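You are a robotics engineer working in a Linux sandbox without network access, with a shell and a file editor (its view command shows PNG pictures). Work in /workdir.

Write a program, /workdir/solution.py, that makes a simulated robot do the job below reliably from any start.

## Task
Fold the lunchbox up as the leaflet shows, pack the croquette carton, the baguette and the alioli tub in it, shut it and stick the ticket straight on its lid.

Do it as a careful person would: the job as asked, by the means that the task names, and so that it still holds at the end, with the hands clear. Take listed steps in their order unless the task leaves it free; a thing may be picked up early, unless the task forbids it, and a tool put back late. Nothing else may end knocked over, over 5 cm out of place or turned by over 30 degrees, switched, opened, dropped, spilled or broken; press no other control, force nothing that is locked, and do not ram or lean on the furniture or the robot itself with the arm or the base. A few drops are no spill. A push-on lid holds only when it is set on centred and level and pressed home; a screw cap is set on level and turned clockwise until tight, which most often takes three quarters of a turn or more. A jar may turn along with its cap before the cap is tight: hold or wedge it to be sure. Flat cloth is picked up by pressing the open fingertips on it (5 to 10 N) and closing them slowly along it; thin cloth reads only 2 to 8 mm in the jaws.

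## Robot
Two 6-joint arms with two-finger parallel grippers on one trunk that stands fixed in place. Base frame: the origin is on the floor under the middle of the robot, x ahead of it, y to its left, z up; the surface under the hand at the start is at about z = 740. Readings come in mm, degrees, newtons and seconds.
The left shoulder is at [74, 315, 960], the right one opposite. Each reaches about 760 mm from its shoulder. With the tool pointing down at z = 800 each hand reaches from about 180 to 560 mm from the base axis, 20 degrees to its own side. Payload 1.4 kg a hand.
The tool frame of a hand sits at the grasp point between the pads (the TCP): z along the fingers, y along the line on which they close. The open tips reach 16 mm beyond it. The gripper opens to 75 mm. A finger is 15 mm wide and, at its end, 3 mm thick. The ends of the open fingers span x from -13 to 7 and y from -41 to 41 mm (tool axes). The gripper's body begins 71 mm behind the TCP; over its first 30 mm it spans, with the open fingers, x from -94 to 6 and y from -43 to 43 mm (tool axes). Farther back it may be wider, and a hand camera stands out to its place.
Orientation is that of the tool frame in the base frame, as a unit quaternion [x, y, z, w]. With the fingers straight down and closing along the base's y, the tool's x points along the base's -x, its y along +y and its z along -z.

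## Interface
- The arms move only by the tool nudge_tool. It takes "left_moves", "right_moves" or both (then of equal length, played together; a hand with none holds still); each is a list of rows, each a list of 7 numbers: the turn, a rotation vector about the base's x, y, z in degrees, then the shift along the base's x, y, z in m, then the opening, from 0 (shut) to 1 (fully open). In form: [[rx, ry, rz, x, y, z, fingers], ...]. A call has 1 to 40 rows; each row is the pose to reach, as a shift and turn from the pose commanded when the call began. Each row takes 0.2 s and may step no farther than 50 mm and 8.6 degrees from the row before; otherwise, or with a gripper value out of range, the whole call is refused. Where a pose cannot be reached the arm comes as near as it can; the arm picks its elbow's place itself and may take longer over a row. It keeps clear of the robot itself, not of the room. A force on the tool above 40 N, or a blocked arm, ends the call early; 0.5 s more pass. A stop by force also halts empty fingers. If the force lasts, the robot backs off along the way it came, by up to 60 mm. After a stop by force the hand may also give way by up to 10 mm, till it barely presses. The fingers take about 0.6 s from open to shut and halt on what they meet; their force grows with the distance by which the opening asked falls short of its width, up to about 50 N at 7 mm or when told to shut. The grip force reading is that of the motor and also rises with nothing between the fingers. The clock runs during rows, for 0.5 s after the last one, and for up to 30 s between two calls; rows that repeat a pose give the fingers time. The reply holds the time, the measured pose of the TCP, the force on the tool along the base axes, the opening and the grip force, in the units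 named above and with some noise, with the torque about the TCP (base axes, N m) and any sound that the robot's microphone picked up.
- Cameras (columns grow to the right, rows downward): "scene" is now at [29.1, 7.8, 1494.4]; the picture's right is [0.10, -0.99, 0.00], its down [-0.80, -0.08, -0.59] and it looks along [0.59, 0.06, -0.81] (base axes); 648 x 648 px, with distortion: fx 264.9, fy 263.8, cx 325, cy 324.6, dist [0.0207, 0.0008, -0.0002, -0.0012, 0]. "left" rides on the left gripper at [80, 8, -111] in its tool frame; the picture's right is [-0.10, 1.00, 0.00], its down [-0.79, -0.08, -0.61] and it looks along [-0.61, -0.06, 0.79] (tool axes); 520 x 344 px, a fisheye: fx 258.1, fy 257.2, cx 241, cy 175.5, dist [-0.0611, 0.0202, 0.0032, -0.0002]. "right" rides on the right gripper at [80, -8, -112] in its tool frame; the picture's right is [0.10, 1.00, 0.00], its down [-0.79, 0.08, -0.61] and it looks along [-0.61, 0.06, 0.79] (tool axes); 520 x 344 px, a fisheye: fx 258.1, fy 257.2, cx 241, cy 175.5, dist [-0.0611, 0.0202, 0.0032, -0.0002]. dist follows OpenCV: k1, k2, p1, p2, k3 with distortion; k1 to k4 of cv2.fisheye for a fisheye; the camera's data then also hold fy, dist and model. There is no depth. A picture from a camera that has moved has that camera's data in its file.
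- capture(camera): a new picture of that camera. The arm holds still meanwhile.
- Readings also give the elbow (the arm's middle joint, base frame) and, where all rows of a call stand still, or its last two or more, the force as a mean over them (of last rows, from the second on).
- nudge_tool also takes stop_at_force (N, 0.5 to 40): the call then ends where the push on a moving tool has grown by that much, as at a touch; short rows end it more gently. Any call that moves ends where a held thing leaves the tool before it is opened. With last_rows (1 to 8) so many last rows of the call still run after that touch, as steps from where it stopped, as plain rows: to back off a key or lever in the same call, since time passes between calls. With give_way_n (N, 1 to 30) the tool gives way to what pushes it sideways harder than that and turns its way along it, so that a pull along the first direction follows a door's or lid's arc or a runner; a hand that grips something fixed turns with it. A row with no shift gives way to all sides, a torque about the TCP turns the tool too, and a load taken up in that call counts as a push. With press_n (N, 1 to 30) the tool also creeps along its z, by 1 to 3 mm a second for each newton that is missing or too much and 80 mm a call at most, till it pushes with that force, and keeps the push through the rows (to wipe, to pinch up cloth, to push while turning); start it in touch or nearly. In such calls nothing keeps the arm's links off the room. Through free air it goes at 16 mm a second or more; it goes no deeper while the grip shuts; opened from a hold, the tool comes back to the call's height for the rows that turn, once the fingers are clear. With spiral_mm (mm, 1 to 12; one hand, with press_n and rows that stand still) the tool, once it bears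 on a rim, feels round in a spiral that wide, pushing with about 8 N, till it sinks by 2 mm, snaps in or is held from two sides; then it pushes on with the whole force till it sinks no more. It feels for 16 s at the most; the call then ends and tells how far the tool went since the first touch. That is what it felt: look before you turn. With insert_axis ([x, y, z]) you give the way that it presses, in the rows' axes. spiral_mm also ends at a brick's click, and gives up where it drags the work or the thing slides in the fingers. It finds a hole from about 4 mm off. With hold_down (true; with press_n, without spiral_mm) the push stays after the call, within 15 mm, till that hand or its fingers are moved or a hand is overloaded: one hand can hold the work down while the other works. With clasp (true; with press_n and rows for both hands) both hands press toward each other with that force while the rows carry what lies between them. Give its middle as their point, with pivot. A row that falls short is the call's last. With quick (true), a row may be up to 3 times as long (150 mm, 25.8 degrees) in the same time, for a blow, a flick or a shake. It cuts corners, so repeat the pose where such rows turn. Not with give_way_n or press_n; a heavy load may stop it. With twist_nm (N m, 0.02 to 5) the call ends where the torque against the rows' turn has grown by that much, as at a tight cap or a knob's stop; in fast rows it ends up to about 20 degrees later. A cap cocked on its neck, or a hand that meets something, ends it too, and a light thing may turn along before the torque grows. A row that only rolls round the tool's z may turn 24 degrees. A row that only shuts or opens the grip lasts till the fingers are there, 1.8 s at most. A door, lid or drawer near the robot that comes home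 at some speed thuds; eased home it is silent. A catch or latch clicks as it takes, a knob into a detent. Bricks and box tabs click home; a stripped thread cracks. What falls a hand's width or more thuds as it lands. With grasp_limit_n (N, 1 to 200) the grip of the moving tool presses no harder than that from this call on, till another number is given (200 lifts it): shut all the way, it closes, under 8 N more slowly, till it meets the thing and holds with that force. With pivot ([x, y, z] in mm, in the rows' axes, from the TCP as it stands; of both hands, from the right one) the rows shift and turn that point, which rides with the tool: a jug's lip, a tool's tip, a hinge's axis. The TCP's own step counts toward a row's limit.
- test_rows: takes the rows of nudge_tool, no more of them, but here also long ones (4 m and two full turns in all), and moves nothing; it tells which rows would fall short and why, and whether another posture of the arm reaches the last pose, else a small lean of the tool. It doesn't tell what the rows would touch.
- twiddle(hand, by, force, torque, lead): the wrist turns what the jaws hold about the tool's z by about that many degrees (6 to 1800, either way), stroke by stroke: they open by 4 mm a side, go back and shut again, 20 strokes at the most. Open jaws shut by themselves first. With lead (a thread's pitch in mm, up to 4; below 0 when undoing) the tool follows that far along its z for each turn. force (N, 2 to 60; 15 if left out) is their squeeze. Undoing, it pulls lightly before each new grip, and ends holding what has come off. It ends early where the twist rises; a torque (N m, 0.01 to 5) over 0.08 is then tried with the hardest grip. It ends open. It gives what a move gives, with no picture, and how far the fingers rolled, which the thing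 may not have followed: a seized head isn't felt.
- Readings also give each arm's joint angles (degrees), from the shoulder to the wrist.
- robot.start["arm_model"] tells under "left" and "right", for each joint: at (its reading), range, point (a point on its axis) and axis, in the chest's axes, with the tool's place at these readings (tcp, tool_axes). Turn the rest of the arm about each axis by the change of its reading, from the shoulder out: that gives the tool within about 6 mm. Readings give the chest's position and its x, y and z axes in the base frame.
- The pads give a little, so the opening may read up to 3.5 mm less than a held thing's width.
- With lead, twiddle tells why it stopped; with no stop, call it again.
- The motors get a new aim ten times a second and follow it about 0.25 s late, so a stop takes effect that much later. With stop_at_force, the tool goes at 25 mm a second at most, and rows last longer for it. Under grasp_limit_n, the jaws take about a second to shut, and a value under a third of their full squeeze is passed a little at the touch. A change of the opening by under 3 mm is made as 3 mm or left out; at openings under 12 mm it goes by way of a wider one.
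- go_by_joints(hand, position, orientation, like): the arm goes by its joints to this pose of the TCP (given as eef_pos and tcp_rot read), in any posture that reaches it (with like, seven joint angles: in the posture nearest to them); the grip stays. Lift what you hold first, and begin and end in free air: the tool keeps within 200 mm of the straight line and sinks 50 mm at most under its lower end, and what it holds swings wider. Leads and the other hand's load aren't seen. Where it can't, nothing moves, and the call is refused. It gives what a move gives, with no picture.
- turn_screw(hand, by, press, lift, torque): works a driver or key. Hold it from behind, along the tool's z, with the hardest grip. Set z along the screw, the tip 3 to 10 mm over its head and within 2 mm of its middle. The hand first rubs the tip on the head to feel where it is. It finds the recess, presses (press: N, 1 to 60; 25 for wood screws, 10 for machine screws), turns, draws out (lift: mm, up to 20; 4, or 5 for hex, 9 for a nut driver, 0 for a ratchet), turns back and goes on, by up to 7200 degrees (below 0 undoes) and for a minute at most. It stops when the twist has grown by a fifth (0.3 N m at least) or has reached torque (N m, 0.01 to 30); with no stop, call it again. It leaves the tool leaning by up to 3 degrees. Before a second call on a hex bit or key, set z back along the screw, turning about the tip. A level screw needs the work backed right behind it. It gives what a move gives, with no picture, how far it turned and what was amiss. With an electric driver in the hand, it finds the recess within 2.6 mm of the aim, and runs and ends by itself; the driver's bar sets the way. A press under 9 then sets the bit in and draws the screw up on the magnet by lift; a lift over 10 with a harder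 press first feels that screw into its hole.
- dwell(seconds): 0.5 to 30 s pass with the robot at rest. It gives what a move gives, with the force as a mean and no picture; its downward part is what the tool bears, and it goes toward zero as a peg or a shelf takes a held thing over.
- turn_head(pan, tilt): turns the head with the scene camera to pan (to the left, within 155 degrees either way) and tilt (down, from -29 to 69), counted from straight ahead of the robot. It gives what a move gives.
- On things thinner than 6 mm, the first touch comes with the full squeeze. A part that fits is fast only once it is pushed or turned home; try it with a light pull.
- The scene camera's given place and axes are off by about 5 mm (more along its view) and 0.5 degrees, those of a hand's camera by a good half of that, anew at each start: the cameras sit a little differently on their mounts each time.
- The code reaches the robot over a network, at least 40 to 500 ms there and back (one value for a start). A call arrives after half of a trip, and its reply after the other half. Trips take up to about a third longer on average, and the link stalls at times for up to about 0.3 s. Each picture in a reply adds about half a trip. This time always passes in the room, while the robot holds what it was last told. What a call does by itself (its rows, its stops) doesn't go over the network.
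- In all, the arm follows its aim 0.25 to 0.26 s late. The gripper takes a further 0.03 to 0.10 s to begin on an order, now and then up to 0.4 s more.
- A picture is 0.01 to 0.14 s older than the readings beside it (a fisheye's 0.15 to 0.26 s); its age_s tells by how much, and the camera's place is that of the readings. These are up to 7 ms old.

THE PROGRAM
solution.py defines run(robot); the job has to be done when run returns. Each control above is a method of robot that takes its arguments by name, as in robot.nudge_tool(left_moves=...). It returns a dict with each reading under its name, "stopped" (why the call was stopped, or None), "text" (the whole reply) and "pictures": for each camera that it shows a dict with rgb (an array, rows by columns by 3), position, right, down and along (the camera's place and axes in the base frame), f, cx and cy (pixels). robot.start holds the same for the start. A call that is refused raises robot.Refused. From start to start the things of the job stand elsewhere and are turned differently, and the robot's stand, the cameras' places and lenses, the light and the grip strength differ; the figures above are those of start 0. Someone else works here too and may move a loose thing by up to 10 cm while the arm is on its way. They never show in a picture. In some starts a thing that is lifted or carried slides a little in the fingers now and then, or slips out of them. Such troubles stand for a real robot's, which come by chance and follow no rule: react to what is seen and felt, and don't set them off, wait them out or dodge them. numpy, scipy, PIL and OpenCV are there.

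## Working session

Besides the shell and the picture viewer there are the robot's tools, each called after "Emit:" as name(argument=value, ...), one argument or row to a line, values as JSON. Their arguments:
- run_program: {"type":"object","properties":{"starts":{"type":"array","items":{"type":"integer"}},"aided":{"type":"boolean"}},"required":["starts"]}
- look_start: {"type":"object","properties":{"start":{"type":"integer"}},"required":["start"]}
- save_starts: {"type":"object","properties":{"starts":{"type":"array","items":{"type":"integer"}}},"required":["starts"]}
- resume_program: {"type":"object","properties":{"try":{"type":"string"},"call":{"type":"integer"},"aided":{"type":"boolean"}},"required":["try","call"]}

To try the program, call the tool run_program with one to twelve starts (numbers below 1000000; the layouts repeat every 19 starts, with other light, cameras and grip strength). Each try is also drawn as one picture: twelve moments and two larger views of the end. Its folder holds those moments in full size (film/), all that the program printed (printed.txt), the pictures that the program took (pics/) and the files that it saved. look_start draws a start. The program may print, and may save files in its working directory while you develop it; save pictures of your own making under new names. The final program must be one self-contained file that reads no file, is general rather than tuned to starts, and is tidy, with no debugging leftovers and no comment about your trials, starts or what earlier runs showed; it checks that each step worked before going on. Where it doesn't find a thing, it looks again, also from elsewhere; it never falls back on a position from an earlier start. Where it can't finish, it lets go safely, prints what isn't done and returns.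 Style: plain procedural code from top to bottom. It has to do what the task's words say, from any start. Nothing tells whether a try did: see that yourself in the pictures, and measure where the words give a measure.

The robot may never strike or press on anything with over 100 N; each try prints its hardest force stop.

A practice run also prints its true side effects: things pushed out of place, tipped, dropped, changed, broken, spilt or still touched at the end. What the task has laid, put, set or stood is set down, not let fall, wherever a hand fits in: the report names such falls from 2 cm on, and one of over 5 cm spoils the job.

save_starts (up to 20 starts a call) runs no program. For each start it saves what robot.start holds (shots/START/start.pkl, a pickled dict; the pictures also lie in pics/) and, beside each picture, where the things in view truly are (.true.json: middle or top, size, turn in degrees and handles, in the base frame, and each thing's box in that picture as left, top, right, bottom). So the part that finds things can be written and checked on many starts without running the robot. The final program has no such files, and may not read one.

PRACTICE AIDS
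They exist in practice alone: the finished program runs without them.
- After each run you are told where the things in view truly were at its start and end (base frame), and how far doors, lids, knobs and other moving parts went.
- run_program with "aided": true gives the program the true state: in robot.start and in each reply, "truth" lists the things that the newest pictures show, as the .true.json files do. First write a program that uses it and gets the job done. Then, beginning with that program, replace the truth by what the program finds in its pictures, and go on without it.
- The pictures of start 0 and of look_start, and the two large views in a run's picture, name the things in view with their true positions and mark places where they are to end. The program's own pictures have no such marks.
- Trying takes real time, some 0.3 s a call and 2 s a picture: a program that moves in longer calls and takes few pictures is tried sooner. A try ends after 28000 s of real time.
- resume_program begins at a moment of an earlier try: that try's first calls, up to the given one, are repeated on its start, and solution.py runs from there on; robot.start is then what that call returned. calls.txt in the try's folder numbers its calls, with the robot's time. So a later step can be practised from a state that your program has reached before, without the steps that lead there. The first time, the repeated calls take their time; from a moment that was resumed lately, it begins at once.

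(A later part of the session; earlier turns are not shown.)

```bash
cd /workdir && ls && wc -l src/*.py && cat mk.py
```

```text
boxm.py
build.py
cal5.py
core.py
data
dbg.py
dev.py
dry.py
e1.py
e2.py
lib0.py
lid.py
mk.py
model.py
pack.py
pics
runs
shots
solution.py
src
start0
steps.py
ticket.py
tmp
  410 src/a_motion.py
  117 src/b_model.py
  204 src/c_sight.py
  215 src/c_track.py
  441 src/d_tray.py
  237 src/e_pack.py
  173 src/f_lid.py
   79 src/g_ticket.py
   67 src/h_run.py
 1943 total
import sys,glob,base64,pickle,argparse,re
p=argparse.ArgumentParser(); p.add_argument('--first',type=int,default=0); p.add_argument('--last',type=int,default=99); p.add_argument('--run'); p.add_argument('--cheat',default=''); p.add_argument('--trouble',type=int,default=99); p.add_argument('--final',action='store_true')
p.add_argument('--extra'); p.add_argument('--cached',action='store_true'); a=p.parse_args(); state=''; cals={}
if a.cached:
    import os,numpy as np
    if os.path.exists('data/calcache.pkl'): cals=pickle.load(open('data/calcache.pkl','rb'))
    for f in glob.glob('runs/*/ckpt_3.pkl'):
        c=pickle.load(open(f,'rb'))
        if 'left' not in c or 'calibrated' not in c['left']: continue
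        k=c.get('key') or str(np.array(c['left']['at']).round(1).tolist())+str(round(next(v for v in pickle.load(open(f.replace('ckpt_3','data'),'rb'))['views'] if v['camera']=='left')['pic']['f'],1))
        cals[k]=[c[h]['calibration'].round(3).tolist() for h in ('left','right')]
    pickle.dump(cals,open('data/calcache.pkl','wb'))
s=''.join(open(f).read() for f in sorted(glob.glob('src/*.py')))
if a.final: s=''.join(l for l in s.splitlines(True) if not l.lstrip().startswith('probe('))
else:
    if a.first:
        b=open('runs/%s/ckpt_%d.pkl'%(a.run,a.first),'rb').read(); state=base64.b64encode(b).decode(); print('resume',a.run,'call',pickle.loads(b)['calls'])
    s+=f'\nCALS={cals}\nFIRST,LAST,MAXTROUBLE,CHEAT,STATE={a.first},{a.last},{a.trouble},{a.cheat.split(",")},"{state}"\n'+open('dev.py').read()
s+=open(a.extra).read() if a.extra else ''
compile(s,'s','exec'); open('solution.py','w').write(s)
```

```bash
cd /workdir && cat src/a_motion.py
```

```text
"""Folds the lunchbox, packs it, shuts it and sticks the ticket on its lid. Units: mm, degrees, newtons."""
import re

import cv2
import numpy as np
from scipy.ndimage import map_coordinates
from scipy.spatial.transform import Rotation

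HANDS = ("left", "right")
SIDE = {"left": 1, "right": -1}
OTHER = {"left": "right", "right": "left"}
TABLE = 740.0
UP = np.array([0.0, 0.0, 1.0])
DOWN = np.diag([-1.0, 1.0, -1.0])

# What is known so far: the arms, the cameras, the box with its folds, and the other things.
S = {}


class Trouble(Exception):
    """A step did not go as it should."""


def require(condition, complaint):
    if not condition:
        raise Trouble(complaint)


# ---------------------------------------------------------------- geometry

def vec(*v):
    return np.array(v, float)


def sin(a):
    return np.sin(np.radians(a))


def cos(a):
    return np.cos(np.radians(a))


def norm(v):
    return np.linalg.norm(v, axis=-1)


def unit(v):
    return v / (norm(v)[..., None] + 1e-9)


def rot(v):
    return cv2.Rodrigues(np.radians(np.asarray(v, float)))[0]


def rotvec(R):
    return np.degrees(Rotation.from_matrix(R).as_rotvec())


def turned(yaw):
    return rot([0, 0, yaw])


def heading(v):
    return np.degrees(np.arctan2(v[1], v[0]))


def wrapped(angle, period=360):
    return (angle + period / 2) % period - period / 2


def cross(a, b):
    return a[..., [1, 2, 0]] * b[..., [2, 0, 1]] - a[..., [2, 0, 1]] * b[..., [1, 2, 0]]


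# ---------------------------------------------------------------- the arms

JOINTS = [0, 1, 3, 4, 5, 6]
STIFFNESS = vec(80, 80, 80, 10, 10, 10)
FRICTION = vec(0.4, -0.11, -0.1, 0.25, 0.64, 0.64)
FRICTION_GROWTH = vec(0, 0.00343, 0.00373, 0.0091, 0.0032, 0)
SAG = vec(0, 0.13, 0.15, 0, 0, 0)
FLEX = vec(0, 0.0003, 0.0002, 0.0021, 0.002, 0.01)
STRAIGHT_ELBOW = 16
TIP = vec(1, 0, 14.5)
PALM = vec(6, 0, -71)

# An arm's calibration: joint offsets, turn and shift of its camera, turn and shift of its shoulder.
USUAL_CALIBRATION = vec(0, 0.85, -0.1, 0, 0, 0, 0, 0, 0, 0, 0, -2.5, 0, -0.8, 0, 0, 0, 0)
CALIBRATION_SPREAD = vec(0.4, 0.4, 0.5, 3, 3, 3, 0.25, 0.25, 0.25, 3, 3, 2.5, 0.4, 0.4, 0.7, 12, 9, 4)


def setup(robot):
    S.update(robot=robot, last=robot.start, clicks=0, braced={}, anchor=None, packed=[], locked=[], folds={}, things={},
             doubted=np.zeros(3), scene=dict(calibration=np.zeros(6)))
    chest = UP * round(robot.start["chest position"][2])
    for hand in HANDS:
        model, picture = robot.start["arm_model"][hand], robot.start["pictures"][hand]
        S[hand] = dict(at=np.array(model["at"])[JOINTS], limits=np.array(model["range"])[JOINTS],
                       points=np.array(model["point"])[JOINTS] + chest, axes=unit(np.array(model["axis"])[JOINTS]),
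                       tcp=model["tcp"] + chest, tool=Rotation.from_matrix(np.array(model["tool_axes"]).T).as_matrix(),
                       calibration=USUAL_CALIBRATION, gap=min(75.0, robot.start[hand + "_finger_gap"]), extra=np.zeros(3), load=None)
        S[hand]["limits"][2, 0] = STRAIGHT_ELBOW
        read_joints(hand)
        forget_aim(hand, False)
        p, R = chain(hand, S[hand]["q"])[:2]
        S[hand]["mount"] = (R.T @ (picture["position"] - p), R.T @ camera_axes(picture))


def camera_axes(picture):
    return Rotation.from_matrix(np.c_[picture["right"], picture["down"], picture["along"]]).as_matrix()


def chain(hand, q):
    """The TCP, the tool's axes and the joints' points and axes, as the robot reckons them."""
    arm = S[hand]
    R, t, points, axes = np.eye(3), np.zeros(3), np.empty((6, 3)), np.empty((6, 3))
    for i in range(6):
        points[i], axes[i] = R @ arm["points"][i] + t, R @ arm["axes"][i]
        R = R @ rot(arm["axes"][i] * (q[i] - arm["at"][i]))
        t = points[i] - R @ arm["points"][i]
    return R @ arm["tcp"] + t, R @ arm["tool"], points, axes


def true_chain(hand, q, calibration=None):
    """The same as they really are, with the point between the fingertips in place of the TCP."""
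    c = S[hand]["calibration"] if calibration is None else calibration
    _, R, points, axes = chain(hand, q)
    flex = -FLEX * cross(axes, points[5] + R @ [30, 0, 70] - points)[:, 2]
    p, R, points, axes = chain(hand, q + c[:6] + flex)
    B = rot(c[12:15])
    t = points[0] + c[15:] - B @ points[0]
    return B @ (p + R @ TIP) + t, B @ R, points @ B.T + t, axes @ B.T


def solve(hand, p, R, q, model=true_chain):
    """The joint angles near q for a pose, and by how much they miss it."""
    limits = S[hand]["limits"]
    for _ in range(50):
        now, R_now, points, axes = model(hand, q)
        error = np.r_[p - now, 150 * cv2.Rodrigues(R @ R_now.T)[0].ravel()]
        if norm(error) < 0.02:
            break
        J = np.r_[cross(axes, now - points).T, 150 * axes.T]
        step = np.degrees(np.linalg.solve(J.T @ J + (30 + 150 * min(norm(error), 60)) * np.eye(6), J.T @ error))
        q = np.clip(q + step * min(1, 15 / np.abs(step).max()), limits[:, 0] + 2, limits[:, 1] - 2)
    return q, norm(error)


def read_joints(hand):
    q = np.array(S["last"][hand + "_joint angles"])[JOINTS]
    S[hand]["q"] = solve(hand, np.array(S["last"][hand + "_eef_pos"]), chain(hand, q)[1], q, chain)[0]


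def forget_aim(hand, unsure=True):
    S[hand].update(aim=S[hand]["q"], goal=S[hand]["q"], force=np.zeros(6), unsure=unsure)


def tip_pose(hand):
    return true_chain(hand, S[hand]["q"])[:2]


def goal_pose(hand):
    return true_chain(hand, S[hand]["goal"])[:2]


def gap_of(hand):
    return S["last"][hand + "_finger_gap"]


def take(reply):
    S["last"] = reply
    S["clicks"] += sum(line.count("click") for line in reply["text"].split("\n") if line.startswith("heard"))
    for hand in HANDS:
        read_joints(hand)
    return reply


def short_rows(rows):
    """Rows of joint aims, with more put between them where one would be too long."""
    out = [{hand: (S[hand]["aim"], None) for hand in rows[0]}]
    for row in rows:
        before, parts = out[-1], 1
        for hand in row:
            (p0, R0), (p1, R1) = chain(hand, before[hand][0])[:2], chain(hand, row[hand][0])[:2]
            parts = max(parts, int(norm(p1 - p0) / 46) + 1, int(norm(rotvec(R1 @ R0.T)) / 8.2) + 1)
        for k in np.arange(1, parts + 1) / parts:
            out.append({hand: (before[hand][0] * (1 - k) + q * k, gap) for hand, (q, gap) in row.items()})
    return out[1:]


def aim_anew(hand):
    """Gives the arm a known aim again after a stop, or after a row has fallen short."""
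    for shift in (0, 8, 20):
        p, R = chain(hand, S[hand]["q"])[:2]
        p = p + shift * vec(1, SIDE[hand] / 2, 0.5)
        try:
            take(S["robot"].go_by_joints(hand=hand, position=p.tolist(), orientation=Rotation.from_matrix(R).as_quat().tolist()))
        except S["robot"].Refused:
            continue
        forget_aim(hand, False)
        S[hand]["aim"] = solve(hand, p, R, S[hand]["q"], chain)[0]
        return
    forget_aim(hand)


def send(aims, **options):
    """Plays each hand's list of (joint aim, gap). It goes on after a passing jolt, but not after a lasting push or a second jolt."""
    jolts = 0
    rows = [{hand: a[min(i, len(a) - 1)] for hand, a in aims.items()} for i in range(max(map(len, aims.values())))]
    while rows:
        rows, moves = short_rows(rows), {}
        part = rows[:40]
        for hand in part[0]:
            p0, R0 = chain(hand, S[hand]["aim"])[:2]
            poses = [(*chain(hand, row[hand][0])[:2], row[hand][1]) for row in part]
            moves[hand + "_moves"] = [np.r_[rotvec(R @ R0.T), (p - p0) / 1000, np.clip(gap / 75, 0, 1)].tolist() for p, R, gap in poses]
        reply = take(S["robot"].nudge_tool(**moves, **options))
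        short = {hand: int(row) for hand, row in re.findall(r"(left|right) hand out of reach\D*(\d+)", reply["text"])}
        for hand in part[0]:
            S[hand]["aim"], S[hand]["gap"] = part[min([len(part), *short.values()]) - 1][hand]
        if short and not reply["stopped"]:
            shortfall = max(norm(tip_pose(hand)[0] - goal_pose(hand)[0]) for hand in aims)
            for hand in short:
                aim_anew(hand)
            require(shortfall < 15, "a hand fell short of its place")
            return
        if not reply["stopped"]:
            rows = rows[40:]
            continue
        take(S["robot"].dwell(seconds=1))
        jolts += "left the tool" not in reply["text"]
        if jolts > 1 or max(norm(S["last"][hand + "_contact_force"]) for hand in HANDS) > 35:
            for hand in HANDS:
                forget_aim(hand)
            raise Trouble("a hand was stopped on its way")
        row = int(re.search(r"stopped\D*(\d+)", reply["text"]).group(1))
        rows = [{**{hand: (S[hand]["aim"], S[hand]["gap"]) for hand in HANDS}, **r} for r in rows[min(row, len(part)) - 1:]]
        for hand in HANDS:
            S[hand].update(aim=S[hand]["q"], unsure=True)


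def way(p=None, R=None, gap=None, force=(0, 0, 0), torque=(0, 0, 0), lever=0.0, speed=150.0, rows=1, free=False):
    """A waypoint for the fingertips, free if well clear of everything. The force acts so far along the tool's y; None keeps what is."""
    return dict(p=p, R=R, gap=gap, force=vec(*force), torque=vec(*torque), lever=lever, speed=speed, rows=rows, free=free)


def trace(hand, ways):
    """The joint angles, gap and wrench for each row along the ways."""
    q, gap, wrench = S[hand]["goal"], S[hand]["gap"], S[hand]["force"]
    p, R = goal_pose(hand)
    steps = []
    for w in ways:
        p1, R1, gap = (old if w[key] is None else w[key] for key, old in (("p", p), ("R", R), ("gap", gap)))
        wrench1 = np.r_[w["force"], cross(w["lever"] * R1[:, 1], w["force"]) + 1000 * w["torque"]]
        turn = rotvec(R1 @ R.T)
        count = int(np.ceil(max(w["rows"], norm(p1 - p) / (0.2 * w["speed"]), norm(turn) / min(6.5, 2 + 0.04 * w["speed"]))))
        for k in np.arange(1, count + 1) / count:
            q, miss = solve(hand, p + (p1 - p) * k, rot(turn * k) @ R, q)
            require(miss < (60 if w["free"] else 15), "a place is out of reach")
            steps.append((q, gap, wrench + (wrench1 - wrench) * k))
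        p, R, wrench = p1, R1, wrench1
    return steps


def push_offset(hand, q, wrench):
    """How far the soft joints have to be aimed beyond q to exert the wrench."""
    p, _, points, axes = true_chain(hand, q)
    return np.degrees((cross(axes, p - points) @ wrench[:3] + axes @ wrench[3:]) / 1000 / STIFFNESS)


def dead_band(hand, q):
    """How far each joint's aim has to lead before the joint moves; it grows with the weight that the joint bears."""
    _, R, points, axes = chain(hand, q)
    levers = points[4] - points
    levers[4] = points[5] + 100 * R[:, 2] - points[4]
    return FRICTION + FRICTION_GROWTH * np.abs(cross(axes, levers)[:, 2])


def compensate(hand, steps):
    before, limits, aims = S[hand]["q"], S[hand]["limits"], []
    for q, gap, wrench in steps:
        push, band = push_offset(hand, q, wrench), dead_band(hand, q)
        side = np.clip((q - before) / 0.06, -1, 1)
        side = np.where((np.abs(push) > 0.5 * band) & (np.abs(q - before) <= 0.15), np.sign(push), side)
        aims.append((np.clip(q + push + side * band - SAG, limits[:, 0] + 0.5, limits[:, 1] - 0.5), gap))
        before = q
    return aims


def move(ways, squeeze=None):
    """Takes each hand along its ways; squeeze limits the grip from now on."""
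    steps = {hand: trace(hand, w) for hand, w in ways.items()}
    aims, S["braced"] = S["braced"], {}
    for hand in steps:
        aims[hand] = compensate(hand, steps[hand])
        S[hand]["goal"], _, S[hand]["force"] = steps[hand][-1]
    send(aims, **({"grasp_limit_n": squeeze} if squeeze else {}))
    for hand in steps:
        if S[hand]["unsure"] and ways[hand][-1]["free"]:
            aim_anew(hand)


def go(hand, *ways, squeeze=None):
    move({hand: ways}, squeeze)


def settle(hand, tolerance=1.0):
    """Corrects the aim until the fingertips are at their goal."""
    arm = S[hand]
    for _ in range(4):
        if norm(tip_pose(hand)[0] - goal_pose(hand)[0]) <= tolerance:
            return
        error, lead, band = arm["goal"] - arm["q"], arm["aim"] - arm["q"], dead_band(hand, arm["q"])
        pulling = (np.sign(lead) == np.sign(error)) & (np.abs(lead) > 0.6 * band)
        aim = np.where(pulling, arm["aim"] + error, arm["goal"] + 0.9 * np.sign(error) * band - SAG)
        send({hand: [(np.where(np.abs(error) > 0.07, aim, arm["q"] + 0.5 * lead), arm["gap"])]})


def relax(hand):
    """Takes all push off the hand where it stands."""
    S[hand].update(goal=S[hand]["q"], force=np.zeros(6))
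    send({hand: [(S[hand]["q"], S[hand]["gap"])] * 2})


def brace(hand, point, force=(0, 0, 0), torque=(0, 0, 0)):
    """Has the hand bear this load as well, from the other hand's next move on."""
    arm, force = S[hand], vec(*force)
    wrench = arm["force"] + np.r_[force, cross(point - goal_pose(hand)[0], force) + 1000 * vec(*torque)]
    S["braced"] = {hand: [(arm["goal"] + push_offset(hand, arm["goal"], wrench) - SAG, arm["gap"])]}


def follow(hand, *ways, limit=5.0, stride=12.0, braced=False):
    """Goes along the ways in short calls, and after each adds the push that it takes to keep the fingertips on them."""
    arm = S[hand]
    extra = arm["extra"] * np.any(arm["force"])
    for w in ways:
        (p0, R0), gap0, force0 = goal_pose(hand), arm["gap"], arm["force"][:3] - extra
        turn = rotvec(w["R"] @ R0.T)
        count = int(np.ceil(max(1, (norm(w["p"] - p0) + abs(w["gap"] - gap0) / 2) / stride)))
        for k in np.arange(1, count + 1) / count:
            part = dict(w, p=p0 + (w["p"] - p0) * k, R=rot(turn * k) @ R0, gap=gap0 + (w["gap"] - gap0) * k,
                        force=force0 + (w["force"] - force0) * k + extra)
            if braced:
                brace(OTHER[hand], part["p"], -part["force"])
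            go(hand, part, dict(part, rows=1))
            p, _, points, axes = true_chain(hand, arm["q"])
            levers = cross(axes, p - points)
            extra = extra + 0.7 * np.linalg.solve(levers.T @ (levers / STIFFNESS[:, None]) / 1000, part["p"] - p)
            arm["extra"] = extra = unit(extra) * min(limit, norm(extra))


def bearing(hand, p):
    return heading(S[hand]["points"][0] - p) % 360


def attitude(camera, swing=0.0, tilt=0.0):
    """The tool with its camera toward that azimuth, swung toward the camera and tilted toward a finger."""
    return turned(camera - 180) @ rot([tilt, 0, 0]) @ rot([0, -swing, 0]) @ DOWN


def wrist_turn(hand, p, R):
    return wrapped(heading(cross(UP, R[:, 1])) - bearing(hand, p))


def posture(hand, p, R):
    """The joint angles for a pose that is well within reach, or None."""
    q, miss = solve(hand, p, R, vec(bearing(hand, p) - 180, 30, 90, 20, 90, -wrist_turn(hand, p, R)))
    return q if miss < 1 and q[2] > 28 and abs(q[3]) < 80 and abs(q[5]) < 111 else None


def hover(hand, p, R=None, gap=None, speed=250):
    """A way to p in free air, with the tool leant toward the shoulder as far as it takes to get there."""
    R = goal_pose(hand)[1] if R is None else R
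    axis = unit(cross(UP, S[hand]["points"][0] - p))
    lean = next((a for a in range(0, 61, 4) if posture(hand, p, rot(a * axis) @ R) is not None), 0)
    return way(p, rot(lean * axis) @ R, gap, speed=speed, free=p[2] > TABLE + 95)


def travel(hand, p, R, gap=None, speed=220):
    """Ways through free air that turn the wrist the way round that its range allows."""
    p0, R0 = goal_pose(hand)
    turn0, turn1 = wrist_turn(hand, p0, R0), wrist_turn(hand, p, R)
    lean0, lean1 = attitude(bearing(hand, p0) + turn0).T @ R0, attitude(bearing(hand, p) + turn1).T @ R
    ways = []
    for k in (0.25, 0.5, 0.75, 1):
        between = p0 + (p - p0) * k
        upright = attitude(bearing(hand, between) + turn0 + (turn1 - turn0) * k)
        ways.append(hover(hand, between, upright @ rot(k * rotvec(lean1 @ lean0.T)) @ lean0, gap, speed))
    return ways


def above(p, height):
    return vec(p[0], p[1], TABLE + height)


def lift(hand, height=130):
    p = goal_pose(hand)[0]
    go(hand, way(p + 15 * UP, speed=50), hover(hand, above(p, height)))


def park(*hands):
    """Takes the hands up and aside, out of the scene camera's view of the table, and opens those that are empty."""
    ways = {}
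    for hand in hands:
        p, home = goal_pose(hand)[0], vec(250, SIDE[hand] * 430, 980)
        if norm(p - home) > 5:
            ways[hand] = [hover(hand, above(p, max(p[2] - TABLE, 160))), way(home, attitude(180, 5), speed=250, free=True),
                          way(gap=None if S[hand]["load"] else 75, rows=2, free=True)]
    if ways:
        move(ways, 200)
```

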